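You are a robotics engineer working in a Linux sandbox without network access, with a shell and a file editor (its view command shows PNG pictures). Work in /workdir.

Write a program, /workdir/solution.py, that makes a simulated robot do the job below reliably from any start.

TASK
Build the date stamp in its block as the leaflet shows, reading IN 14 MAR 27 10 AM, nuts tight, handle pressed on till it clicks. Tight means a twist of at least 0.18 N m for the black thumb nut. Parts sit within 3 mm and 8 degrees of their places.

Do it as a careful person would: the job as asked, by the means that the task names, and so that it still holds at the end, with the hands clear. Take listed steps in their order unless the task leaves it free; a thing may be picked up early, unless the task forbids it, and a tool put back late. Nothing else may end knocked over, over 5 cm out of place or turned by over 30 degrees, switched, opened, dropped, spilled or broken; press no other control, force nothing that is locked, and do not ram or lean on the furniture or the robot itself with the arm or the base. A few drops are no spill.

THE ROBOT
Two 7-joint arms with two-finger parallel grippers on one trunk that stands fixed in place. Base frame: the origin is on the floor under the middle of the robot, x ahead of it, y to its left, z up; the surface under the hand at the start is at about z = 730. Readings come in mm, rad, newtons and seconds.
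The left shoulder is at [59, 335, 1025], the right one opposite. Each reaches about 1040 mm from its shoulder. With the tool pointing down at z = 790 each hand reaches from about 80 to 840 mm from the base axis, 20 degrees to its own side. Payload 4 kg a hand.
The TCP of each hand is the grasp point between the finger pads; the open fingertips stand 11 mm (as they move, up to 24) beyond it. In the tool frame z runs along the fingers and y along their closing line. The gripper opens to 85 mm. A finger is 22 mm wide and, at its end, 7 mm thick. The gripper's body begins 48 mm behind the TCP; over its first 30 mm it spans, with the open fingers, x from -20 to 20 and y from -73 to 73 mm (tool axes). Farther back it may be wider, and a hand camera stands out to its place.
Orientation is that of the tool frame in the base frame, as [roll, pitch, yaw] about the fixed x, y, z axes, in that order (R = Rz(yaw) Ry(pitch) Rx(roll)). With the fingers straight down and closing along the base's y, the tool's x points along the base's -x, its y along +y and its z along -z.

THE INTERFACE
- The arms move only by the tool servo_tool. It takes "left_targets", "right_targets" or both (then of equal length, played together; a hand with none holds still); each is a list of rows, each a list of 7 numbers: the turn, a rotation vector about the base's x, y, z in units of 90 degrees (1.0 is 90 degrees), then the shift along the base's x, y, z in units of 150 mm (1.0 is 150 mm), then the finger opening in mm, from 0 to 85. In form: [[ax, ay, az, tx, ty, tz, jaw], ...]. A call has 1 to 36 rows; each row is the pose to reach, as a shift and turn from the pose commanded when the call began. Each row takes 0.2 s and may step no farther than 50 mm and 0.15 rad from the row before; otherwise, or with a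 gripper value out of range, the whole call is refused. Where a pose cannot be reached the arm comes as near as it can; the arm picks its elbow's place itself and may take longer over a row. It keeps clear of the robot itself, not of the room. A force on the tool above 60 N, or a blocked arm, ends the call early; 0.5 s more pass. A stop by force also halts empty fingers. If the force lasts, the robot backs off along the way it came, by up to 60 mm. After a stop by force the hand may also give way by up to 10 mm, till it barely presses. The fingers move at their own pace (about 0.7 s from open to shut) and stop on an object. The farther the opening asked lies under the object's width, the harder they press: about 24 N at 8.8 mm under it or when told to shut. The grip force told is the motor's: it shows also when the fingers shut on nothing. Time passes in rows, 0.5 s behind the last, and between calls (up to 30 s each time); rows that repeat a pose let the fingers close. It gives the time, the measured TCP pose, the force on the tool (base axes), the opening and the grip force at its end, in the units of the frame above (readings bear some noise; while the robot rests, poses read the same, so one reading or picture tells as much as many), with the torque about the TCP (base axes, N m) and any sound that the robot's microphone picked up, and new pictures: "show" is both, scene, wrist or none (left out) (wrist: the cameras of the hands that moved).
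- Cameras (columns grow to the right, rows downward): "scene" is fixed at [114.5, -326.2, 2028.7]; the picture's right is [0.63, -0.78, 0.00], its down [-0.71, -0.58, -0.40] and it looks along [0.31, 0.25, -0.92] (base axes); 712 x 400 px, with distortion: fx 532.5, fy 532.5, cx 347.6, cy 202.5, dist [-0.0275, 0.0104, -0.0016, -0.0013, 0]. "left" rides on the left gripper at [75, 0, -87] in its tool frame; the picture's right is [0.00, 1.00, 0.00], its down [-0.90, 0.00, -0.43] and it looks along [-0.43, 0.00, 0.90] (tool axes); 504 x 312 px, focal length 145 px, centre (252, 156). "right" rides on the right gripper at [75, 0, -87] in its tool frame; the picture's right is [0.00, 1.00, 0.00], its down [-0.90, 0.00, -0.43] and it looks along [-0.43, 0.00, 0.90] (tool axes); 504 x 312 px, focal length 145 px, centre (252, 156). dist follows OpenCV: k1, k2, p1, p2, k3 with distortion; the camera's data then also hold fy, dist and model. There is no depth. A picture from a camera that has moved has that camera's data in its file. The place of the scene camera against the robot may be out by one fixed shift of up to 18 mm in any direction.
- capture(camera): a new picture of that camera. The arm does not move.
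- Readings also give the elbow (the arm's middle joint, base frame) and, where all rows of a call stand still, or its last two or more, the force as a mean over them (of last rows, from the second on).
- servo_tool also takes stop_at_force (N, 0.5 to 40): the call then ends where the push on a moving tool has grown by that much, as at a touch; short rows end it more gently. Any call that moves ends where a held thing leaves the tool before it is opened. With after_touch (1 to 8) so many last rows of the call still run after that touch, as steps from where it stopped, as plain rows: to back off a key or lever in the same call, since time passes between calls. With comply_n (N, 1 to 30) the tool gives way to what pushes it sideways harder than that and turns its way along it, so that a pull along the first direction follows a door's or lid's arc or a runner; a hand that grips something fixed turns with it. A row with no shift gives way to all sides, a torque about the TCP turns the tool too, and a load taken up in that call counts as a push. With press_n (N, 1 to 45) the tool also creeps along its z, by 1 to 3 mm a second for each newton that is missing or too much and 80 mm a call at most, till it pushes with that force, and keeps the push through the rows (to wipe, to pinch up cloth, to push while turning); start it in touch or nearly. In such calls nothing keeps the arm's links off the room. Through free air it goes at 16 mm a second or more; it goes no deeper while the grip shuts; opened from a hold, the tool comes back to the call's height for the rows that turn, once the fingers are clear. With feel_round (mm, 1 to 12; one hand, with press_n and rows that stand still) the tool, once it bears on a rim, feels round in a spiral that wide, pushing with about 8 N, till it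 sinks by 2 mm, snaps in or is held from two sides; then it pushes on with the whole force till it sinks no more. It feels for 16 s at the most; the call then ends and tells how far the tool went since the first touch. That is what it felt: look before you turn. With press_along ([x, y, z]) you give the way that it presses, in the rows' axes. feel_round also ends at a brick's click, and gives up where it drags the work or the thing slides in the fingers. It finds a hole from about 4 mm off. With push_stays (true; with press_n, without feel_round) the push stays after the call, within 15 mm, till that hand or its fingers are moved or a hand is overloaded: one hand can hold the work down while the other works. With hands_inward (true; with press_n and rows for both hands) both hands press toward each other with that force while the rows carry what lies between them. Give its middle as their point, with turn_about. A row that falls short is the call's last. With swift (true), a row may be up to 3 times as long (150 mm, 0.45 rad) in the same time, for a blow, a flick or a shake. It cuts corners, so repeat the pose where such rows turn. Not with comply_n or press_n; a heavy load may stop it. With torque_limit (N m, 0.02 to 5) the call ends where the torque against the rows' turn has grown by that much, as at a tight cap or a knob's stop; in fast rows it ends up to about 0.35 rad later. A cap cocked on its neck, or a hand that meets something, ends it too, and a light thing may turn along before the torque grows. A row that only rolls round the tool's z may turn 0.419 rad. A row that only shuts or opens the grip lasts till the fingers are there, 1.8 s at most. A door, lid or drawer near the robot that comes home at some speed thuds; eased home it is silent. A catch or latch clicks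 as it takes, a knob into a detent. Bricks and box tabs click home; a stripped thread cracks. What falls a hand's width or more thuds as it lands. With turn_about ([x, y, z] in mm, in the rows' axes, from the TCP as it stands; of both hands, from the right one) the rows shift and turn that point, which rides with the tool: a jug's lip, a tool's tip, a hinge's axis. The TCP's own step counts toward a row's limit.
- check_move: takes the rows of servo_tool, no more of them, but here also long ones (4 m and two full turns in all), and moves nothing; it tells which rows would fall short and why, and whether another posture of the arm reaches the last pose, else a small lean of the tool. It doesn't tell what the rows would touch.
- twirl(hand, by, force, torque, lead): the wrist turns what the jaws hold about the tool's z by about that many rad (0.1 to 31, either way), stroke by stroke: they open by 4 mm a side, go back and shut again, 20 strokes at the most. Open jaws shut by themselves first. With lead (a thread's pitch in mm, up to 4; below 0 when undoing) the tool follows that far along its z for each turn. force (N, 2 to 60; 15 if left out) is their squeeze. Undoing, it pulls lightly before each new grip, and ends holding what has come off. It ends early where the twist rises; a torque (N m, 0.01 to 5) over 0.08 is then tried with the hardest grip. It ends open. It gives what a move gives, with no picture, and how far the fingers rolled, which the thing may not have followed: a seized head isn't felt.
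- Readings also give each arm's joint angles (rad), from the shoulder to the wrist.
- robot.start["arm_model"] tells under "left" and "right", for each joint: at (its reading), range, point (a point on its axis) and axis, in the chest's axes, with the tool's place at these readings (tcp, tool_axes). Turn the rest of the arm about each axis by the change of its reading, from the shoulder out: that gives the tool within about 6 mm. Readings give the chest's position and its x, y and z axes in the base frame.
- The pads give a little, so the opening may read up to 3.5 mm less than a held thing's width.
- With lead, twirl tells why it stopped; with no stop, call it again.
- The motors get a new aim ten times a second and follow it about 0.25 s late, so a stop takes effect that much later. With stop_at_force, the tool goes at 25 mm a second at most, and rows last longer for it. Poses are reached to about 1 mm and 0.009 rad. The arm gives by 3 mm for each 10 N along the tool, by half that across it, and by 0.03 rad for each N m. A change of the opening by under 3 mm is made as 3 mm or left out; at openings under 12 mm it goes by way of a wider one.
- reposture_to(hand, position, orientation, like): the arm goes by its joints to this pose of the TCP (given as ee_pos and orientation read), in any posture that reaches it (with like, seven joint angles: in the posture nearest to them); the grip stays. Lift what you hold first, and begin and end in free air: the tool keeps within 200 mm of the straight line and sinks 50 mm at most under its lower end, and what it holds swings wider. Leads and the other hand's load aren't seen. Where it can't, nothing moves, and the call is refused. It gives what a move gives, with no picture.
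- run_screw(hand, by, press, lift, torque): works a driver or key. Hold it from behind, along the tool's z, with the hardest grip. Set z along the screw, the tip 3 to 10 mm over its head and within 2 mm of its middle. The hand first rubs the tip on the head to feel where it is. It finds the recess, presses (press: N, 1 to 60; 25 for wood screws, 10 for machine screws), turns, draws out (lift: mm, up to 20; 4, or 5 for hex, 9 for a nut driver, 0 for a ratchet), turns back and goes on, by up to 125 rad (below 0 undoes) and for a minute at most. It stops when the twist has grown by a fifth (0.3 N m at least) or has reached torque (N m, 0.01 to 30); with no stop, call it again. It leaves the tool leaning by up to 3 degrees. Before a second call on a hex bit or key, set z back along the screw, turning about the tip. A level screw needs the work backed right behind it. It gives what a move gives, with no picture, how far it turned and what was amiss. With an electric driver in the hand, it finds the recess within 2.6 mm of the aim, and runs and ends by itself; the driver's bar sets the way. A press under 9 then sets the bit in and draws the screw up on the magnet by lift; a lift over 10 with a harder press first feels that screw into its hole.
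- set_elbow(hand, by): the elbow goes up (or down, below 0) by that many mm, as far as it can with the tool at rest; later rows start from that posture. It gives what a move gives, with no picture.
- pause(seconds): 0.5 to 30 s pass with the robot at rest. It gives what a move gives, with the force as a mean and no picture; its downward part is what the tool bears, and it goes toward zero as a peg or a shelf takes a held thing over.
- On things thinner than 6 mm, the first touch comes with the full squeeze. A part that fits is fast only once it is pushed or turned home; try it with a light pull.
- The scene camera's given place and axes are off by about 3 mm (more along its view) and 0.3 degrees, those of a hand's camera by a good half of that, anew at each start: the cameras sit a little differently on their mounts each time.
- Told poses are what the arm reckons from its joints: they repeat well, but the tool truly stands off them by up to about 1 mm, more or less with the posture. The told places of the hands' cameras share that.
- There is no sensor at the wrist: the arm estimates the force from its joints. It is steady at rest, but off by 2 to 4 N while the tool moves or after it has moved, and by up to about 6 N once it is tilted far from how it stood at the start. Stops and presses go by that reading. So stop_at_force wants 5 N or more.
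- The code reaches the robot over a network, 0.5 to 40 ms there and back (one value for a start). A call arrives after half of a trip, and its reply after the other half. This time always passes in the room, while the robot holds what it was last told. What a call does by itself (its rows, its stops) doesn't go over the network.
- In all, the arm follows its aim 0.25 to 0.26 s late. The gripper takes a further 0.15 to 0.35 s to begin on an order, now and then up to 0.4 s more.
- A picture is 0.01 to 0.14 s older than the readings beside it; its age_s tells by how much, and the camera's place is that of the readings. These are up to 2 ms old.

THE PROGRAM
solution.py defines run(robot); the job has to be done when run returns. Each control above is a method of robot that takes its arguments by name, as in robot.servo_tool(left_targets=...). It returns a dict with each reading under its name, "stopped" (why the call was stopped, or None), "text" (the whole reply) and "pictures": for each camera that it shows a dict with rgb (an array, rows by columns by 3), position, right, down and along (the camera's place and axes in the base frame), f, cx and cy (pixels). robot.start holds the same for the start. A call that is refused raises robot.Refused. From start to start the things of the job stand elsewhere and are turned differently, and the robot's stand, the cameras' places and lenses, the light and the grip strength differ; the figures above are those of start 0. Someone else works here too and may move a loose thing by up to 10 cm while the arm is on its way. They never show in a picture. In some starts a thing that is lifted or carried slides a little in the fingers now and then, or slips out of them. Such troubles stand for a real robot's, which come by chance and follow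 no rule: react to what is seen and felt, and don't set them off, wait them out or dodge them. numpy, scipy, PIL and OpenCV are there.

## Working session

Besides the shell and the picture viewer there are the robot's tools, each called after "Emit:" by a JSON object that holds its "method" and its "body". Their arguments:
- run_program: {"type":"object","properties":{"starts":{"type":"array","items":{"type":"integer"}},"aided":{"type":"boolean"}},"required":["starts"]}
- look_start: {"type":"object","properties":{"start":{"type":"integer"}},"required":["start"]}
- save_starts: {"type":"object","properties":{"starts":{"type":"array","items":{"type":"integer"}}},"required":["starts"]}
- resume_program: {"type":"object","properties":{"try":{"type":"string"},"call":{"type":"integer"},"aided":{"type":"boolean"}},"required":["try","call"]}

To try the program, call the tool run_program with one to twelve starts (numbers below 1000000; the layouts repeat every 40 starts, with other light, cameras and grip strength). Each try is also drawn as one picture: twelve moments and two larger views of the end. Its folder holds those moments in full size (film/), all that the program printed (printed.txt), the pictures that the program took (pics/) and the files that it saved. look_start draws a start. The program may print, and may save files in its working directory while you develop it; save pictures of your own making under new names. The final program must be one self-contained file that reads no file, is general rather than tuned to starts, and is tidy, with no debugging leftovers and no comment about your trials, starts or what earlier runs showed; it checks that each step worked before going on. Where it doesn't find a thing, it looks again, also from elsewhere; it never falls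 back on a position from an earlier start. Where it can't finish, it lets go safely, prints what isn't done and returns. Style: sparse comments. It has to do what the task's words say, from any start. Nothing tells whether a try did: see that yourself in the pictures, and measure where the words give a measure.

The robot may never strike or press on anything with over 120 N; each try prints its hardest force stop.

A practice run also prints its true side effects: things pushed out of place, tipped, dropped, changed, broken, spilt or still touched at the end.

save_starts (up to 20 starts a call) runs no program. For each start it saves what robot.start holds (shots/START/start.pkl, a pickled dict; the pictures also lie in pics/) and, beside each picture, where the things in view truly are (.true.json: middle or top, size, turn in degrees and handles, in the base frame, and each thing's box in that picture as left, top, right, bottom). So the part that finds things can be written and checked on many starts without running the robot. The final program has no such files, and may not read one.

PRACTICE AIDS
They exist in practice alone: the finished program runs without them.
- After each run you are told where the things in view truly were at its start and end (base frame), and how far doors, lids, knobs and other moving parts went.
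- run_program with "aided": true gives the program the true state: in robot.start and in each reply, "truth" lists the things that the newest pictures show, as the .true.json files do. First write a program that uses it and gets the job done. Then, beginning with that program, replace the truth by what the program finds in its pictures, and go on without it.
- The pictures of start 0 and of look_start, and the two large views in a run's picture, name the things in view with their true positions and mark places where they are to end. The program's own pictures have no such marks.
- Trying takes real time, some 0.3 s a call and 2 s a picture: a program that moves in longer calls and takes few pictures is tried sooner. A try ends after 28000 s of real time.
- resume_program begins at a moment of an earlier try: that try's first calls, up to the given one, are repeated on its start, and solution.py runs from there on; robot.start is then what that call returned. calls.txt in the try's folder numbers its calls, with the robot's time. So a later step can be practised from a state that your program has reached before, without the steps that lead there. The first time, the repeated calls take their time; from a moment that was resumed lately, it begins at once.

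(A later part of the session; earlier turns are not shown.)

```bash
cd /workdir && cat src/a_math.py src/b_shapes.py src/c_view.py
```

```text
"""Builds the date stamp: head, six slugs, clamp bar, two nuts, handle. Units: mm, degrees, N."""
import copy
import functools
import itertools
from dataclasses import dataclass, replace

import cv2
import numpy as np
from scipy.spatial.transform import Rotation

TABLE = 730.0
AXES = X, Y, Z = np.eye(3)


class Failed(Exception):
    """A step that did not work out."""


class Moved(Failed):
    """The block is no longer where it was."""


class GiveUp(Exception):
    """The job cannot be finished."""


def unit(v):
    return v / max(np.linalg.norm(v), 1e-9)


def spin(axis, degrees):
    x, y, z = axis
    k = np.array([[0, -z, y], [z, 0, -x], [-y, x, 0]])
    a = np.radians(degrees)
    return np.eye(3) + np.sin(a) * k + (1 - np.cos(a)) * k @ k


def turned(rotvec):
    return cv2.Rodrigues(np.asarray(rotvec, float))[0]


def rotvec(R):
    return Rotation.from_matrix(R).as_rotvec()


def angle(a, b):
    return np.degrees(np.arccos(np.clip(unit(a) @ unit(b), -1, 1)))


def heading(v):
    return np.degrees(np.arctan2(v[1], v[0]))


def flat(v):
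    return np.array([v[0], v[1], 0.0])


def aligning(a, b):
    """The smallest turn that brings direction a onto b."""
    axis = np.cross(a, b)
    return spin(unit(axis) if np.linalg.norm(axis) > 1e-6 else X, angle(a, b))


class Pose:
    def __init__(self, p=(0, 0, 0), R=np.eye(3)):
        self.p, self.R = np.array(p, float), np.array(R, float)

    def __matmul__(self, other):
        return Pose(self.p + self.R @ other.p, self.R @ other.R)

    def __call__(self, points):
        return np.asarray(points, float) @ self.R.T + self.p

    def inv(self):
        return Pose(-self.R.T @ self.p, self.R.T)

    def shifted(self, d):
        return Pose(self.p + d, self.R)

    def at_height(self, z):
        return Pose([self.p[0], self.p[1], z], self.R)

    def nudged(self, step):
        """Shifted by step[:3] and turned about its own origin by step[3:], in base axes."""
        return Pose(self.p + step[:3], turned(step[3:6]) @ self.R)


def tool_down(yaw, lean=0.0):
    """Fingers down, the camera behind them as seen along yaw; a positive lean lowers the camera."""
    return spin(Z, yaw) @ spin(Y, -lean) @ np.diag([-1.0, 1.0, -1.0])



# ---------------------------------------------------------------- models of the things

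class Shape:
    """Edge samples for fitting, boxes for hiding and surface points for keeping clear."""

    def __init__(self, name, colour=None, spacing=2.5):
        self.name, self.colour, self.spacing, self.slug = name, colour, spacing, name.endswith("slug")
        self.edges, self.boxes, self.skin = np.zeros((0, 13)), [], np.zeros((0, 3))

    def edge(self, a, b, face, other, sharp=True, trim=1.0):
        a, b = np.array(a, float), np.array(b, float)
        length = np.linalg.norm(b - a)
        count = max(1, round((length - 2 * trim) / self.spacing))
        along = trim + (np.arange(count) + 0.5) / count * (length - 2 * trim)
        rows = [np.r_[a + unit(b - a) * s, unit(b - a), face, other, sharp] for s in along]
        self.edges = np.vstack([self.edges, rows])
        return self

    def box(self, low, high, outlined=True):
        low, high = np.array(low, float), np.array(high, float)
        self.boxes.append((low, high))
        self.skin = np.vstack([self.skin, box_skin(low, high, 2.0)])
        for k in range(3 if outlined else 0):
            i, j = (k + 1) % 3, (k + 2) % 3
            for si, sj in itertools.product((-1, 1), repeat=2):
                a = np.where((si * AXES[i] + sj * AXES[j]) > 0, high, low)
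                self.edge(a, np.where(AXES[k] > 0, high, a), si * AXES[i], sj * AXES[j])
        return self

    def outline(self, corners):
        """A line on a top or bottom face, such as the rim of a hole."""
        face = Z * np.sign(corners[0][2])
        for a, b in zip(corners, np.roll(corners, -1, axis=0)):
            self.edge(a, b, face, face, trim=1.0 if np.linalg.norm(np.subtract(a, b)) > 8 else 0.0)
        return self

    def window(self, x0, x1, y0, y1, z):
        return self.outline([(x0, y0, z), (x1, y0, z), (x1, y1, z), (x0, y1, z)])

    def hole(self, x, radius, z):
        return self.outline([(x + radius * np.cos(a), radius * np.sin(a), z) for a in np.arange(8) * np.pi / 4])

    def lathe(self, profile, x=0.0, sides=24):
        """A round body from its (radius, z) profile, bottom to top."""
        profile = np.array(profile, float)
        slopes = [(0, -1)] + [unit(np.array([dz, -dr])) for dr, dz in np.diff(profile, axis=0)] + [(0, 1)]
        for k in range(sides):
            here, mid, before, after = (spin(Z, (k + d) * 360 / sides) @ X for d in (0, 0.5, -0.5, 1))
            for i, (r, z) in enumerate(profile):
                below, above = (n[0] * mid + n[1] * Z for n in slopes[i:i + 2])
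                self.edge(x * X + r * here + z * Z, x * X + r * after + z * Z, below, above, below @ above < 0.5, 0)
                if i + 1 < len(profile):
                    (r1, z1), n = profile[i + 1], slopes[i + 1]
                    self.edge(x * X + r * here + z * Z, x * X + r1 * here + z1 * Z,
                              above, n[0] * before + n[1] * Z, False, 0)
        heights = np.linspace(profile[0, 1], profile[-1, 1], int(np.ptp(profile[:, 1]) / 2) + 1)
        for z in heights:
            r = np.interp(z, profile[:, 1], profile[:, 0])
            for radius in np.arange(r, 0, -2.0) if z in heights[[0, -1]] else [r]:
                a = np.linspace(0, 2 * np.pi, int(3 * radius) + 4)
                ring = np.c_[x + radius * np.cos(a), radius * np.sin(a), np.full(len(a), z)]
                self.skin = np.vstack([self.skin, ring])
        r = 0.8 * profile[:, 0].min()
        self.boxes.append((np.array([x - r, -r, profile[0, 1]]), np.array([x + r, r, profile[-1, 1]])))
        return self


def box_skin(low, high, step):
    ticks = [np.linspace(a, b, int(np.ceil((b - a) / step)) + 1) for a, b in zip(low, high)]
    faces = [np.meshgrid(*[t[[0, -1]] if i == k else t for i, t in enumerate(ticks)]) for k in range(3)]
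    return np.vstack([np.stack(face, -1).reshape(-1, 3) for face in faces])


@dataclass(eq=False)
class Thing:
    shape: Shape
    pose: Pose
    score: float = 0.0
    level: bool = False
    favour: float = 0.0

    @property
    def upright(self):
        return self.level and self.pose.R[2, 2] > 0.99


@dataclass
class Slot:
    colour: str
    text: str
    other_text: str
    width: float
    x: float


SLOTS = [Slot("red", "IN", "", 12, -44.9), Slot("white", "14", "15", 14, -28.7),
         Slot("yellow", "MAR", "MAY", 20, -8.6), Slot("blue", "27", "", 14, 11.6),
         Slot("green", "10", "11", 12, 27.7), Slot("orange", "AM", "PM", 14, 43.9)]
STUDS = (-61.5, 61.5)

# Origins lie in the middle of the main body; z is up in the finished stamp, -y is the label side.
SLUGS = {s.colour: Shape(f"{s.colour} slug", s.colour, 2.0)
         .box((-s.width / 2, -8, -12), (s.width / 2, 8, 15))
         .box((1.5 - s.width / 2, -6.5, -15), (s.width / 2 - 1.5, 6.5, -12), False) for s in SLOTS}
BLOCK = (Shape("block", "slate", 5).box((-92, -52, -10), (92, 52, 10))
         .window(-71, 71, -18, 18, 10).window(-76, 76, -47.5, -29, 10))
HEAD = Shape("head", "brass", 3).box((-70, -17, -8), (70, 17, 8))
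BAR = Shape("clamp bar", "steel", 3).box((-70, -12, -4), (70, 12, 4)).box((-3, -3, 4), (3, 3, 16), False)
for slot in SLOTS:
    HEAD.window(slot.x - slot.width / 2 - 0.55, slot.x + slot.width / 2 + 0.55, -8.6, 8.6, 8)
for stud in STUDS:
    HEAD.box((stud - 3, -3, 8), (stud + 3, 3, 42), False)
    BAR.hole(stud, 3.3, 4)
NUT = Shape("nut", "black").lathe([(13, -6), (13, 6)]).hole(0, 3.2, 6).hole(0, 3.2, -6)
HANDLE = Shape("handle", "wood", 4).lathe(
    [(12.5, -34), (12.5, -18), (10.5, -12), (9.5, -2), (12, 6), (16.5, 14), (17, 24), (14, 31), (8, 35)])
CASE = (Shape("type case", "brown", 8).box((-100, -65, -4), (100, 65, 4))
        .box((-88, 18, 4), (88, 46, 15), False).box((-88, -46, 4), (88, -18, 15), False))
TRAY = (Shape("board", "brown", 8).box((-100, -95, -4), (100, 95, 4))
        .box((31, -15, 4), (39, 85, 12)).box((-39, -15, 4), (-31, 85, 12)))
LEAFLET = Shape("leaflet").box((-240, 0, 0), (240, 4, 310), False)
LEAFLET.boxes[0][1][1] = 120

LENS = Pose([75, 0, -87.8], [[0, -0.9026, -0.4305], [1, 0, 0], [0, -0.4305, 0.9026]])
FINGER_LINES = [((8.2, 44.5, 10.3), (8.2, 48, 10.3)), ((6, 42.6, 10.2), (-8, 42.6, 10.2)),
                ((-10.8, 42.6, 7), (-10.8, 42.6, -23)), ((7.1, 55.7, -1), (7.1, 55.7, -18))]
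FINGERS = Shape("open fingers", spacing=1.0)
for ends, side in itertools.product(FINGER_LINES, (1, -1)):
    a, b = np.array(ends) * [1, side, 1] - LENS.p
    FINGERS.edge(a, b, -unit(a), -unit(a), trim=0)


def fingertip(opening):
    """How far the fingertips stand beyond the TCP."""
    return np.sqrt(57.15 ** 2 - ((opening - 12.5) / 2) ** 2) - 33.05


def hand_boxes(shut, opened):
    """The space that the hand takes between two openings; the two pads come first."""
    tip, back, inner, outer = fingertip(shut), fingertip(opened), shut / 2, opened / 2
    finger = [((-11, inner, back - 37), (11, outer + 7, tip)),
              ((-11, outer, back - 37), (11, outer + 11, back - 12)),
              ((-14, inner + 2, back - 60), (14, outer + 20, back - 30)),
              ((-20, 0.75 * inner, -80), (20, max(outer + 31, 62), back - 52))]
    boxes = []
    for (x0, y0, z0), (x1, y1, z1) in finger:
        boxes += [((x0, y0, z0), (x1, y1, z1)), ((x0, -y1, z0), (x1, -y0, z1))]
    return [(np.array(low, float), np.array(high, float)) for low, high in boxes]


@functools.cache
def hand_skin(shut, opened):
    """Surface points of the pads, and of the rest of the hand with camera and wrist."""
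    boxes = hand_boxes(shut, opened)
    bulk = [((-38, -40, -160), (38, 40, -78)), ((30, -23, -125), (96, 23, -78)), ((-48, -48, -300), (48, 48, -160))]
    return (np.vstack([box_skin(*box, 4.0) for box in boxes[:4]]),
            np.vstack([box_skin(*box, 9.0) for box in boxes[4:] + bulk]))


# ---------------------------------------------------------------- pictures

# Ranges of log(red / green), log(blue / green) and log brightness, all against the table's colour.
COLOURS = {
    "table": (-0.06, 0.045, -0.07, 0.05, -0.9, 0.4), "slate": (-0.01, 0.10, 0.06, 0.20, -1.1, 0.1),
    "brown": (0.14, 0.34, -0.15, 0.05, -1.3, 0.0), "black": (-0.03, 0.15, 0.0, 0.22, -3.5, -0.4),
    "steel": (0.02, 0.17, 0.0, 0.18, -0.65, 1.5), "brass": (0.12, 1.1, -5, -0.42, -2.2, 1.5),
    "wood": (0.38, 0.8, -0.55, -0.13, -1.0, 0.7), "red": (0.5, 2.0, -0.22, 0.25, -1.0, 1.0),
    "white": (0.06, 0.17, -0.03, 0.09, -1.2, 1.5), "yellow": (0.12, 0.39, -3, -0.42, -1.2, 1.2),
    "blue": (-0.8, -0.07, 0.2, 1.0, -1.2, 1.2), "green": (-1.0, -0.14, -0.7, -0.1, -1.5, 0.8),
    "orange": (0.41, 1.0, -3, -0.42, -1.1, 1.2), "rubber": (0.3, 2.5, -0.6, 0.5, -3.5, -0.55)}


def sample(image, uv):
    grid = uv.reshape(-1, 2).astype(np.float32)
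    grid = np.pad(grid, ((0, 1024 - len(grid) % 1024), (0, 0))).reshape(-1, 1024, 2)
    values = cv2.remap(image, grid, None, cv2.INTER_LINEAR, borderMode=cv2.BORDER_REPLICATE)
    return values.reshape(-1, *image.shape[2:])[:uv.size // 2].reshape(uv.shape[:-1] + image.shape[2:])


def behind(boxes, eye, points):
    """Which of the points the boxes hide from the eye."""
    low, high = (np.array(corners)[:, None] for corners in zip(*boxes))
    ray = points - eye + 1e-9
    t0, t1 = (low + 0.3 - eye) / ray, (high - 0.3 - eye) / ray
    enter, leave = np.minimum(t0, t1).max(2), np.maximum(t0, t1).min(2)
    return ((enter < leave) & (enter < 0.995) & (leave > 0)).any(0)


class View:
    def __init__(self, picture, tool, lens, opening, table_tint=None):
        self.rgb = picture["rgb"].astype(np.float32)
        self.f, self.centre = picture["f"], np.array([picture["cx"], picture["cy"]]) - 0.5
        self.tool, self.camera, self.opening = tool, tool @ lens, opening
        logs = np.log(cv2.GaussianBlur(self.rgb, (0, 0), 0.6) + 1)
        tones = np.dstack([logs[..., 0] - logs[..., 1], logs[..., 2] - logs[..., 1], logs.max(2)])
        seen = tones[:175:2, 60:-60:2].reshape(-1, 3)
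        seen = seen[seen[:, 2] > 3.5]
        if table_tint is None:
            counts, a, b = np.histogram2d(seen[:, 0], seen[:, 1], 25, [(-0.35, 0.15), (-0.35, 0.15)])
            i, j = np.unravel_index(cv2.GaussianBlur(counts, (0, 0), 0.8).argmax(), counts.shape)
            table_tint = np.array([a[i], b[j]]) + 0.01
        near = np.abs(seen[:, :2] - table_tint).max(1) < 0.045
        bare = seen[near] if near.sum() > 150 else np.c_[np.tile(table_tint, (len(seen), 1)), seen[:, 2] + 0.3]
        self.table_tint = np.median(bare[:, :2], axis=0)
        self.tones = tones - np.r_[self.table_tint, np.percentile(bare[:, 2], 70)].astype(np.float32)
        self.masks = {}
        self.clear = np.ones(self.rgb.shape[:2], np.float32)
        self.clear[[0, 1, -2, -1]] = self.clear[:, [0, 1, -2, -1]] = self.clear[246:] = 0
        for low, high in hand_boxes(opening - 2, opening + 2):
            corners = self.project(tool(list(itertools.product(*zip(low - X, high + X)))))
            cv2.fillConvexPoly(self.clear, cv2.convexHull(corners.round().astype(np.int32)), 0)

    def mask(self, colour):
        if colour not in self.masks:
            low, high = np.reshape(COLOURS[colour], (3, 2)).T
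            inside = ((self.tones > low) & (self.tones < high)).all(2).astype(np.float32)
            if colour == "wood":
                inside = np.maximum(inside, self.mask("brass"))
            if colour in SLUGS:
                inside = cv2.medianBlur(inside, 3)
                inside = cv2.morphologyEx(inside, cv2.MORPH_CLOSE, cv2.getStructuringElement(cv2.MORPH_ELLIPSE, (7, 7)))
            self.masks[colour] = inside
        return self.masks[colour]

    def project(self, points):
        local = (points - self.camera.p) @ self.camera.R
        return self.centre + self.f * local[..., :2] / np.maximum(local[..., 2:], 5)

    def sees(self, points, things=(), held=False):
        uv = self.project(points)
        if held:
            inverse = self.tool.inv()
            seen = ~behind(hand_boxes(self.opening, self.opening), inverse(self.camera.p), inverse(points))
            seen &= (np.abs(uv - self.centre) < self.centre - 4).all(1) & (uv[:, 1] < 246)
        else:
            seen = sample(self.clear, uv) > 0.99
        for thing in things:
            inverse = thing.pose.inv()
            seen &= ~behind(thing.shape.boxes, inverse(self.camera.p), inverse(points))
        return seen

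    def edges(self, thing, reach, others=(), held=False):
        """For the model's visible edges: pixels to the edge found, strength, Jacobian, colour fit."""
        shape, pose = thing.shape, thing.pose
        eye = pose.inv()(self.camera.p) - shape.edges[:, :3]
        eye /= np.linalg.norm(eye, axis=1, keepdims=True)
        facing = np.c_[(shape.edges[:, 6:9] * eye).sum(1), (shape.edges[:, 9:12] * eye).sum(1)]
        rim = (facing[:, 0] > 0) != (facing[:, 1] > 0)
        keep = np.flatnonzero(rim | ((facing.min(1) > 0.25) & (shape.edges[:, 12] > 0)))
        if shape is not FINGERS:
            keep = keep[self.sees(pose(shape.edges[keep, :3]), [thing, *others], held)]
        rows, rim = shape.edges[keep], rim[keep]
        points = pose(rows[:, :3])
        uv = self.project(points)
        along = self.project(points + 0.5 * rows[:, 3:6] @ pose.R.T) - uv
        scale = np.linalg.norm(along, axis=1) + 1e-9
        along /= scale[:, None]
        normal = along[:, ::-1] * [1, -1]
        outward = self.project(points + 0.5 * (rows[:, 6:9] + rows[:, 9:12]) @ pose.R.T) - uv
        normal *= np.where((outward * normal).sum(1) < 0, -1, 1)[:, None]

        steps = np.arange(-reach - 1.25, reach + 1.3, 0.5)
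        line = uv[:, None] + steps[:, None] * normal[:, None]
        profile = sum(sample(self.rgb, line + k * along[:, None]) for k in (-1, 0, 1)) / 3
        contrast = np.linalg.norm(profile[:, 3:] - profile[:, :-3], axis=2)
        line, steps = line[:, 3:] - 0.75 * normal[:, None], steps[3:] - 0.75
        merit = contrast / (profile[:, 1:-2].mean(2) + 40) * np.exp(-(steps / (reach + 0.5)) ** 2)
        fit = np.zeros(len(rows))
        if shape.colour:
            inner, outer = (sample(self.mask(shape.colour), line + k * normal[:, None]) for k in (-1.5, 1.5))
            merit *= np.where(rim[:, None], 0.25 + inner * (1 - outer), 1)
            fit = (inner - outer)[:, len(steps) // 2]
        peaks = (contrast[:, 1:-1] >= contrast[:, :-2]) & (contrast[:, 1:-1] >= contrast[:, 2:])
        best, index = (merit[:, 1:-1] * peaks).argmax(1) + 1, np.arange(len(rows))
        before, at, after = (contrast[index, best + k] for k in (-1, 0, 1))
        offset = steps[best] + 0.25 * np.clip((after - before) / (2 * at - before - after + 1e-6), -1, 1)
        strength = np.clip(at / (profile[index, best + 1].mean(1) + 40) / 0.2, 0, 1) * peaks[index, best - 1]

        local = (points - self.camera.p) @ self.camera.R
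        pull = np.c_[normal, -(normal * local[:, :2]).sum(1) / local[:, 2]] * self.f / local[:, 2:]
        pull = pull @ self.camera.R.T
        jacobian = np.c_[pull, np.cross(points - pose.p, pull)]
        return offset, strength * np.minimum(1, 2 * scale * shape.spacing), jacobian, fit[rim]


FREE, ON_TABLE = (20, 20, 20, 30, 30, 30), (20, 20, 0.001, 0.001, 0.001, 30)


def fit_edges(shape, pose, views, leeway=FREE, reaches=(4, 3, 2, 2, 1.5, 1.5), others=(), held=False, axes=AXES):
    """Moves a model onto its edges in the views; leeway is in mm and degrees, along the axes."""
    thing, moved = Thing(shape, pose), np.zeros(6)
    spread = np.kron(np.eye(2), axes) * np.r_[leeway[:3], np.radians(leeway[3:])]
    for reach in reaches:
        found = [view.edges(thing, reach, others, held) for view in views]
        offset, strength, jacobian, colour_fit = (np.concatenate(column) for column in zip(*found))
        if len(offset) < 12:
            return Thing(shape, thing.pose)
        jacobian, step = jacobian @ spread, np.zeros(6)
        for width in (reach, reach / 2, reach / 3):
            weight = strength / (1 + ((offset - jacobian @ step) / width) ** 2) ** 2
            step = np.linalg.solve(jacobian.T * weight @ jacobian + np.eye(6), jacobian.T * weight @ offset - moved)
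        moved += step
        thing.pose = thing.pose.nudged(spread @ step)
    support = np.mean(strength * np.exp(-((offset - jacobian @ step) / 0.7) ** 2))
    thing.score = (support + colour_fit.mean()) / 2 if shape.colour and len(colour_fit) else support
    return thing


def calibrated_lens(views):
    """The camera's true seat on the hand, from where the open fingers show."""
    views = [copy.copy(view) for view in views]
    for view in views:
        view.camera = LENS
    fingers = fit_edges(FINGERS, Pose(LENS.p), views, (2, 2, 2, 0.2, 0.2, 0.2), (5, 4, 3, 2, 1.5, 1.5))
    return Pose(LENS.p) @ fingers.pose.inv() @ LENS
```

```bash
cd /workdir && cat src/d_find.py src/e_arm.py
```

```text
# ---------------------------------------------------------------- finding things

LYING = [spin(Y, 90), spin(Y, 90) @ spin(Z, 90)]


def evidence(views, colour, low, high, heights, step):
    """A grid, and for each of its points the share of the views that show the colour there."""
    grid = np.stack(np.meshgrid(np.arange(low[0], high[0], step), np.arange(low[1], high[1], step),
                                heights, indexing="ij"), -1).astype(np.float32)
    votes, seen = np.zeros((2, *grid.shape[:3]), np.float32)
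    for view in views:
        columns = np.linalg.norm(grid[:, :, 0, :2] - view.camera.p[:2], axis=2) < 1.3 * (view.camera.p[2] - TABLE)
        found = sample(np.dstack([view.clear, view.clear * view.mask(colour)]), view.project(grid[columns]))
        seen[columns] += found[..., 0]
        votes[columns] += found[..., 1]
    return grid, votes / np.maximum(seen, 1.6)


def footprint_match(plan, size, yaw, step):
    """How well a turned rectangle, full inside and empty around, fits at each cell of a plan."""
    half = np.array(size) / 2
    n = int((np.linalg.norm(half) + 8) / step) + 1
    cells = np.stack(np.meshgrid(*[np.arange(-n, n + 1) * step] * 2, indexing="ij"), -1)
    out = (np.abs(cells @ spin(Z, yaw)[:2, :2]) - half).max(2)
    inside, ring = np.clip(0.5 - out / step, 0, 1), (out > 3) & (out < 9)
    kernel = inside / inside.sum() - 0.7 * ring / ring.sum()
    return cv2.filter2D(plan, -1, kernel.astype(np.float32), borderType=cv2.BORDER_CONSTANT)


def rests(shape):
    """Ways of resting on a level surface: the turn, the footprint and the origin's height."""
    low, high = shape.boxes[0]
    if shape is HANDLE:
        return [(LYING[0], (66, 28), 15), (AXES, (31, 31), 34)]
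    if shape is NUT:
        return [(AXES, (23, 23), 6)]
    if shape.slug:
        return [(AXES, (high - low)[:2], 15)] + [(R, (27, abs(R @ (high - low))[1]), abs(R @ high)[2]) for R in LYING]
    return [(AXES, (high - low)[:2], high[2])]


def guesses(shape, views, low, high, count, tall):
    """For the likeliest places of a shape: poses at rest on a surface, and free poses."""
    ways, big = rests(shape), shape in (CASE, TRAY, BLOCK)
    step = 4.0 if big else 2.5 if shape in (HEAD, BAR, HANDLE) or high[1] - low[1] > 400 else 1.5
    heights = np.array([TABLE + 2 * ways[0][2]]) if big else TABLE + np.arange(4, 72 if tall else 60 if shape is HANDLE else 38, 3.0)
    grid, share = evidence(views, shape.colour, low, high, heights, step)
    solid = share if big else np.clip((share - 0.4) / 0.5, 0, 1)
    tries = [(way, yaw) for way in ways
             for yaw in np.arange(0, 180, 5 if max(way[1]) > 100 else 15 if way[1][0] != way[1][1] else 180)]
    matches = np.array([footprint_match(solid.max(2), way[1], yaw, step) for way, yaw in tries])
    best = matches.max(0)
    for _ in range(count):
        i, j = np.unravel_index(best.argmax(), best.shape)
        if best[i, j] < 0.2:
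            return
        centre, level, free = grid[i, j, 0].astype(float), [], []
        distance = np.linalg.norm(grid[:, :, 0] - centre, axis=2)
        best[distance < max(20, min(ways[0][1]))] = 0
        for way in ways:
            R, size, lift = way
            yaw = max((matches[k, i, j], yaw) for k, (tried, yaw) in enumerate(tries) if tried is way)[1]
            if big:
                level += [Pose(centre, spin(Z, yaw + 90 * k)).at_height(TABLE + lift) for k in range(4) if shape is TRAY or k % 2 == 0]
                continue
            local = (grid - centre) @ spin(Z, yaw)
            within = (np.abs(local[..., :2]) < np.array(size) / 2).all(3)
            slope, z = np.polyfit(local[within, 0], grid[within, 2], 1, w=solid[within] + 1e-6)
            pitch = np.degrees(np.arctan(slope)) if size[0] > 60 else 0
            turns = (0, 180) if shape in (HEAD, HANDLE) else (0,)
            free += [Pose(centre, spin(Z, yaw) @ spin(Y, -pitch) @ spin(Z, turn) @ R).at_height(z) for turn in turns]
            for surface in (TABLE, TABLE + 8) if size[0] < 60 else ():
                weight = solid[..., np.abs(heights - surface - 1.4 * lift).argmin()] * (distance < 26) + 1e-6 * within[..., 0]
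                spot = np.average(grid[:, :, 0].reshape(-1, 3), 0, weight.ravel())
                turns = (0, 45, 90, 135) if R is AXES and size[0] != size[1] else (0,)
                level += [Pose(spot, spin(Z, yaw + turn) @ R).at_height(surface + lift) for turn in turns]
        yield level, free


def leaning(shape, pose):
    """Other starting poses for a thing that may lean on something."""
    def about(axis, angles):
        return [Pose(pose.p, spin(axis, a) @ pose.R) for a in angles]

    if shape is NUT:
        return [p for a in range(0, 360, 60) for p in about(spin(Z, a) @ X, (30, 65))]
    if shape.slug:
        return [p for axis in pose.R.T if abs(axis[2]) < 0.7 for p in about(axis, (-55, -25, 25, 55))]
    along = pose.R[:, 2 if shape is HANDLE else 0]
    return about(along, (-20, 20)) + about(unit(np.cross(along, Z) + 1e-6), (-12, 12)) + [
        pose.shifted(d) for d in (8 * along, -8 * along, 6 * Z, -6 * Z)]


def tone_at(thing, views, points, image):
    """The mean of a picture-derived image over those points of a thing that can be seen."""
    world = thing.pose(points)
    values = np.concatenate([sample(image(view), view.project(world))[view.sees(world, [thing])] for view in views])
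    return values.mean() if len(values) else 0.0


def flipped(thing):
    turn = Pose(3 * Z, spin(X, 180)) if thing.shape.slug else Pose(R=spin(X if thing.shape is NUT else Z, 180))
    return replace(thing, pose=thing.pose @ turn)


def marks(thing, views):
    """Higher where the thing's one-sided features show as this pose has them."""
    def light(view):
        return view.tones[..., 2]

    if thing.shape is BLOCK:
        return tone_at(thing, views, box_skin((-70, -46, 10), (70, -31, 10), 5), light)
    if thing.shape is HEAD:
        walls = [((a.x + a.width / 2 + b.x - b.width / 2) / 2, y, 8) for a, b in zip(SLOTS, SLOTS[1:]) for y in range(-6, 7)]
        return tone_at(thing, views, np.array(walls), light)
    if thing.shape.slug:
        foot = tone_at(thing, views, box_skin(*thing.shape.boxes[1], 1.5), lambda view: view.mask("rubber"))
        face = tone_at(thing, views, box_skin((-5, -7, 15), (5, 7, 15), 1.5), lambda view: view.mask(thing.shape.colour))
        return foot + 0.5 * face + 0.2 * (thing.pose.R[2, 2] > 0.9)
    return thing.pose.R[2, 2] if thing.shape is NUT else 0.0


def refine(shape, pose, views, level, others=(), reaches=(5, 4, 3, 2, 1.5)):
    thing = fit_edges(shape, pose, views, ON_TABLE if level else FREE, reaches, others)
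    thing.level = level
    return thing


def levelled(thing):
    """The nearest pose in which the thing would rest flat on something, or None."""
    axes = [0, 1, 2] if thing.shape.slug else [2]
    up = max((s * thing.pose.R[:, k] for k in axes for s in (1, -1)), key=lambda axis: axis[2])
    if angle(up, Z) > 14:
        return None
    pose = Pose(thing.pose.p, aligning(up, Z) @ thing.pose.R)
    gaps = np.array([0, 8, 14, 16, 20]) + TABLE - pose(thing.shape.skin)[:, 2].min()
    return pose.shifted(gaps[np.abs(gaps).argmin()] * Z) if np.abs(gaps).min() < 3.5 else None


def merit(thing):
    sunk = TABLE - thing.pose(thing.shape.skin)[:, 2].min()
    return thing.score + 0.05 * thing.level - 0.03 * max(0, sunk - 1.5)


def find(shape, views, low, high, count=1, others=(), tall=False):
    """The things of a shape that the views show between two corners of the table, best first."""
    things = []
    for level, free in guesses(shape, views, low, high, count + 1 + (shape.colour in ("white", "steel")), tall):
        spot = (level + free)[0].p
        near = sorted(views, key=lambda v: np.linalg.norm(v.camera.p - spot) + 500 * (not v.sees(spot[None]).any()))[:4]
        fits = [refine(shape, pose, near, True, others) for pose in level]
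        if free:
            free += [thing.pose for thing in sorted(fits, key=merit)[-2:]]
            fits += [refine(shape, pose, near, False, others) for pose in free]
            best = max(fits, key=merit)
            if 0.3 < merit(best) and (best.score < 0.7 or not best.level):
                fits += [refine(shape, pose, near, False, others) for pose in leaning(shape, best.pose)]
        best = max(fits, key=merit)
        best = max(best, flipped(best), key=lambda thing: marks(thing, near))
        fits = [refine(shape, best.pose, near, not free, others, (3, 2, 1.5, 1.5))]
        if free and levelled(fits[0]):
            fits.append(refine(shape, levelled(fits[0]), near, True, others, (3, 2, 1.5, 1.5)))
        things.append(max(fits, key=merit))
    kept = []
    for thing in sorted(things, key=merit, reverse=True):
        if thing.pose.p[2] < TABLE + 100 and all(np.linalg.norm(thing.pose.p - other.pose.p) > 12 for other in kept):
            kept.append(thing)
    return kept


# Strokes as x y pairs, in tenths of the letter height.
GLYPHS = {"0": "3 0 1 1 0 5 1 9 3 10 5 9 6 5 5 1 3 0", "1": "0 8 3 10 3 0|0 0 6.5 0",
          "2": "0 8 1 10 5 10 6 7 0 1 0 0 6 0", "4": "5 0 5 10 0 3 7 3", "5": "6 10 1 10 0 5 3 6 6 5 6 1 3 0 0 1",
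          "7": "0 10 6 10 3 4 2 0", "A": "0 0 5 10 10 0|2 3 8 3", "I": "0 0 0 10|1 0 1 10",
          "M": "1 0 1 10 5.5 1 10 10 10 0", "N": "1 0 1 10 8 0 8 10", "P": "1 0 1 10 7 10 8 7 7 4 1 4",
          "R": "1 0 1 10 7 10 8 7 6 5 1 5|5 5 9 0", "Y": "0 10 4 4 8 10|4 4 4 0"}


def lettering(text, width, fill):
    """The text as it stands on a slug of this width, at 5 pixels a millimetre."""
    strokes, x = [], 0.0
    for letter in text:
        lines = [np.array(line.split(), float).reshape(-1, 2) for line in GLYPHS[letter].split("|")]
        strokes += [line + [x, 0] for line in lines]
        x += np.vstack(lines)[:, 0].max() + 2.4
    scale = 5 * min(0.6, fill * width / (x - 2.4))
    image = np.zeros((46, int(5 * width) - 12), np.float32)
    for line in strokes:
        pixels = (line - [(x - 2.4) / 2, 5]) * [scale, -scale] + (np.array(image.shape[::-1]) - 1) / 2
        cv2.polylines(image, [(pixels * 16).astype(np.int32)], False, 1, 3, shift=4)
    return cv2.GaussianBlur(image, (0, 0), 3)


def legibility(thing, views, text):
    """How well the text shows on a slug's top and front, if the slug stands as posed."""
    width = 2 * thing.shape.boxes[0][1][0]
    patterns = [lettering(text, width, fill) * (1 if thing.shape.colour == "red" else -1) for fill in (0.66, 0.71)]
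    rows, columns = np.array(patterns[0].shape) + 8
    a, b = np.meshgrid((np.arange(columns) - (columns - 1) / 2) / 5, ((rows - 1) / 2 - np.arange(rows)) / 5)
    score = 0.0
    for face, normal, weight in ((np.dstack([a, b, 0 * a + 15]), Z, 1), (np.dstack([a, 0 * a - 8, b + 9]), -Y, 0.5)):
        points, matches = thing.pose(face), []
        for view in views:
            squarely = angle(view.camera.p - points.mean((0, 1)), thing.pose.R @ normal) < 68
            if squarely and view.sees(points[::9, ::9].reshape(-1, 3)).all():
                patch = np.log(sample(view.rgb[..., 1], view.project(points)) + 10)
                match = max(cv2.matchTemplate(patch, pattern, cv2.TM_CCOEFF_NORMED).max() for pattern in patterns)
                matches.append(match * min(1, patch.std() / 0.04))
        score += weight * (np.mean(sorted(matches)[-2:]) if matches else 0.4)
    return score


def read_slug(thing, views, slot):
    """The slug turned so that its text is upright, how sure that is, and how much it favours the wanted text."""
    ways = [thing, replace(thing, pose=thing.pose @ Pose(R=spin(Z, 180)))]
    scores = np.array([[legibility(way, views, text) for way in ways] for text in (slot.text, slot.other_text or slot.text)])
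    k = scores.max(0).argmax()
    return ways[k], np.ptp(scores.max(0)), scores[0, k] - scores[1, k]


def find_leaflet(views):
    """The leaflet as a slab that leans back from its lower edge."""
    grid, share = evidence(views, "white", (680, -750), (1000, 600), [TABLE + 2], 4.0)
    paper = cv2.morphologyEx((share[..., 0] > 0.55).astype(np.uint8), cv2.MORPH_CLOSE, np.ones((5, 5)))
    paper = cv2.morphologyEx(paper, cv2.MORPH_OPEN, np.ones((9, 5)))
    columns = np.flatnonzero(paper.sum(0) > 7)
    if len(columns) < 30:
        return []
    front = grid[paper[:, columns].argmax(0), columns, 0].astype(float)
    lines = [(a, unit(b - a)) for a, b in zip(front, front[25:])]
    near = max((np.abs(np.cross(front - a, along)[:, 2]) < 5 for a, along in lines), key=np.sum)
    slope = np.polyfit(front[near, 1], front[near, 0], 1)[0]
    middle = (front[near][0] + front[near][-1]) / 2
    pose = Pose(middle, spin(Z, heading([-slope, -1])) @ spin(X, -32)).at_height(TABLE)
    return [Thing(LEAFLET, pose, 1.0)]


def overlaps(thing, other):
    low, high = other.shape.boxes[0]
    local = (other.pose.inv() @ thing.pose)(thing.shape.skin)
    return ((local > low + 1) & (local < high - 1)).all(1).mean() > 0.08

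# ---------------------------------------------------------------- arms

WRIST = 309.5
REACH = 727.0


def between(a, b, laps=0, step=40.0, turn=8.0):
    """Poses from a to b, turning about the vertical the short way plus so many laps."""
    q = Rotation.from_matrix(b.R @ a.R.T).as_quat(canonical=True)
    twist = np.degrees(2 * np.arctan2(q[2], q[3]))
    swing = rotvec(spin(Z, -twist) @ b.R @ a.R.T)
    twist += 360 * laps
    total = np.hypot(twist, np.degrees(np.linalg.norm(swing)))
    if np.linalg.norm(b.p - a.p) + 500 * np.linalg.norm(a.R[:2, 2]) + 500 * np.linalg.norm(swing) < 0.01:
        turn = 18.0
    n = int(max(1, np.ceil(np.linalg.norm(b.p - a.p) / step), np.ceil(total / turn)))
    return [Pose(a.p + (b.p - a.p) * t, spin(Z, twist * t) @ turned(swing * t) @ a.R)
            for t in np.arange(1, n + 1) / n]


class Arm:
    def __init__(self, robot, name):
        self.robot, self.name = robot, name
        self.side = 1 if name == "left" else -1
        model = robot.start["arm_model"][name]
        chest = Pose(robot.start["chest position"], np.transpose(robot.start["chest axes"]))
        self.zero = np.array(model["at"])
        self.limits = np.degrees(model["range"])
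        self.points = chest(model["point"])
        self.axes = np.array([unit(chest.R @ a) for a in model["axis"]])
        self.tool = chest @ Pose(model["tcp"], np.transpose(model["tool_axes"]))
        self.shoulder = self.points[1]
        self.read(robot.start)
        self.aim = self.pose
        self.jaw = min(85.0, self.width)
        self.lens, self.table_tint, self.held = LENS, None, None

    def read(self, reply):
        def get(key):
            return np.array(reply[f"{self.name}_{key}"], float)
        self.reply = reply
        self.pose = Pose(get("ee_pos"), Rotation.from_euler("xyz", get("orientation")).as_matrix())
        self.force, self.joints, self.elbow = get("contact_force"), get("joint angles"), get("elbow")
        self.width, self.squeeze = float(get("grip_width")), float(get("finger_force"))
        return reply

    def call(self, control, **args):
        """Runs one of the robot's own routines, which leave the aim where the tool is."""
        self.read(getattr(self.robot, control)(hand=self.name, **args))
        self.aim = self.pose
        return self.reply

    def spare_reach(self, pose):
        return REACH - np.linalg.norm(pose.p - WRIST * pose.R[:, 2] - self.shoulder)

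    def within_reach(self, pose):
        out = pose.p - WRIST * pose.R[:, 2] - self.shoulder
        excess = np.hypot(*out[:2]) - np.sqrt(REACH ** 2 - out[2] ** 2)
        return pose.shifted(-max(0, excess) * unit(flat(out)))

    def forward(self, joints):
        R, shift, points, axes = np.eye(3), np.zeros(3), [], []
        for axis, point, change in zip(self.axes, self.points, np.degrees(joints - self.zero)):
            points.append(R @ point + shift)
            axes.append(R @ axis)
            R = R @ spin(axis, change)
            shift = points[-1] - R @ point
        return Pose(shift, R) @ self.tool, np.array(points), np.array(axes)

    def trace(self, joints, poses):
        """Foresees the joints along a path; gives the last ones and the least room to a limit."""
        room = 180.0
        for goal in list(poses) + [poses[-1]]:
            for _ in range(4):
                now, points, axes = self.forward(joints)
                jacobian = np.vstack([np.cross(axes, now.p - points).T / 1000, axes.T])
                error = np.r_[(goal.p - now.p) / 1000, rotvec(goal.R @ now.R.T)]
                step = jacobian.T @ np.linalg.solve(jacobian @ jacobian.T + 1e-4 * np.eye(6), error)
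                joints = joints + step * min(1, 0.3 / (np.abs(step).max() + 1e-9))
                if np.abs(step).max() < 0.2:
                    break
            q = np.degrees(joints)
            room = min(room, (q - self.limits[:, 0]).min(), (self.limits[:, 1] - q).min())
            if room < -25:
                return joints, room
        return joints, (room if np.linalg.norm(error[:3]) < 0.004 else -90.0)

    def route(self, goals, start=None, joints=None):
        """Poses through the goals, each turn taken the way round that the wrist allows."""
        start = start or self.aim
        joints = self.joints if joints is None else joints
        poses, least = [], 180.0
        for goal in goals:
            options = []
            for laps in (0, 1, -1):
                leg = [self.within_reach(pose) for pose in between(start, goal, laps)]
                if laps and len(leg) > 44:
                    continue
                end, room = self.trace(joints, leg)
                options.append((room, leg, end))
                if room > 5:
                    break
            room, leg, joints = max(options, key=lambda option: option[0])
            poses, least, start = poses + leg, min(least, room), goal
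        return poses, joints, least

    def can_visit(self, goals):
        return all(self.spare_reach(goal) > 0 for goal in goals) and self.route(goals)[2] > 3

    def play(self, poses, jaw=None, **options):
        """Sends poses as rows; gives why the robot stopped early, or None."""
        self.jaw = self.jaw if jaw is None else float(np.clip(jaw, 0, 85))
        poses = list(poses)
        while poses:
            rows = []
            while poses and len(rows) < 36:
                turn = rotvec(poses[0].R @ self.aim.R.T)
                if rows and np.linalg.norm(turn) > 2.7:
                    break
                last = poses.pop(0)
                rows.append([float(v) for v in (*turn / (np.pi / 2), *(last.p - self.aim.p) / 150, self.jaw)])
            self.read(self.robot.servo_tool(**{f"{self.name}_targets": rows}, **options))
            astray = np.linalg.norm(self.pose.p - last.p) > 4 or np.linalg.norm(rotvec(self.pose.R @ last.R.T)) > 0.04
            if self.reply["stopped"] or astray or "press_n" in options:
                self.aim = self.pose
                return self.reply["stopped"] or (None if "press_n" in options else "fell short")
            self.aim = last
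        return None

    def move(self, poses, jaw=None):
        stopped = self.play(poses, jaw)
        if self.held and self.width < 6:
            raise Failed(f"the {self.held.shape.name} slipped out of the fingers")
        if stopped:
            raise Failed(f"the {self.name} arm did not arrive ({stopped})")

    def lower(self, goal, step):
        """Goes down to the goal or to a touch; gives how far above the goal the tool is."""
        for _ in range(3):
            before = self.pose.p[2]
            stopped = self.line(goal, step, stop_at_force=6)
            if not stopped or before - self.pose.p[2] < 1 or self.pose.p[2] - goal.p[2] < 3.5:
                break
        if self.held and self.width < 6:
            raise Failed(f"the {self.held.shape.name} slipped out of the fingers")
        return self.pose.p[2] - goal.p[2]

    def line(self, goal, step=40.0, jaw=None, **options):
        return self.play(between(self.aim, goal, step=step), jaw, **options)

    def grip(self, jaw):
        self.play([self.aim], jaw)

    def settle(self, goal, tolerance=0.3):
        """Trims the aim until the measured pose is over the goal."""
        for _ in range(4):
            miss = flat(goal.p - self.pose.p)
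            if np.linalg.norm(miss) < tolerance:
                return
            self.play([self.aim.shifted(0.7 * miss)])

    def picture(self):
        self.play([self.aim], show="wrist")
        view = View(self.reply["pictures"][self.name], self.pose, self.lens, self.width, self.table_tint)
        self.table_tint = view.table_tint if self.table_tint is None else self.table_tint
        return view
```

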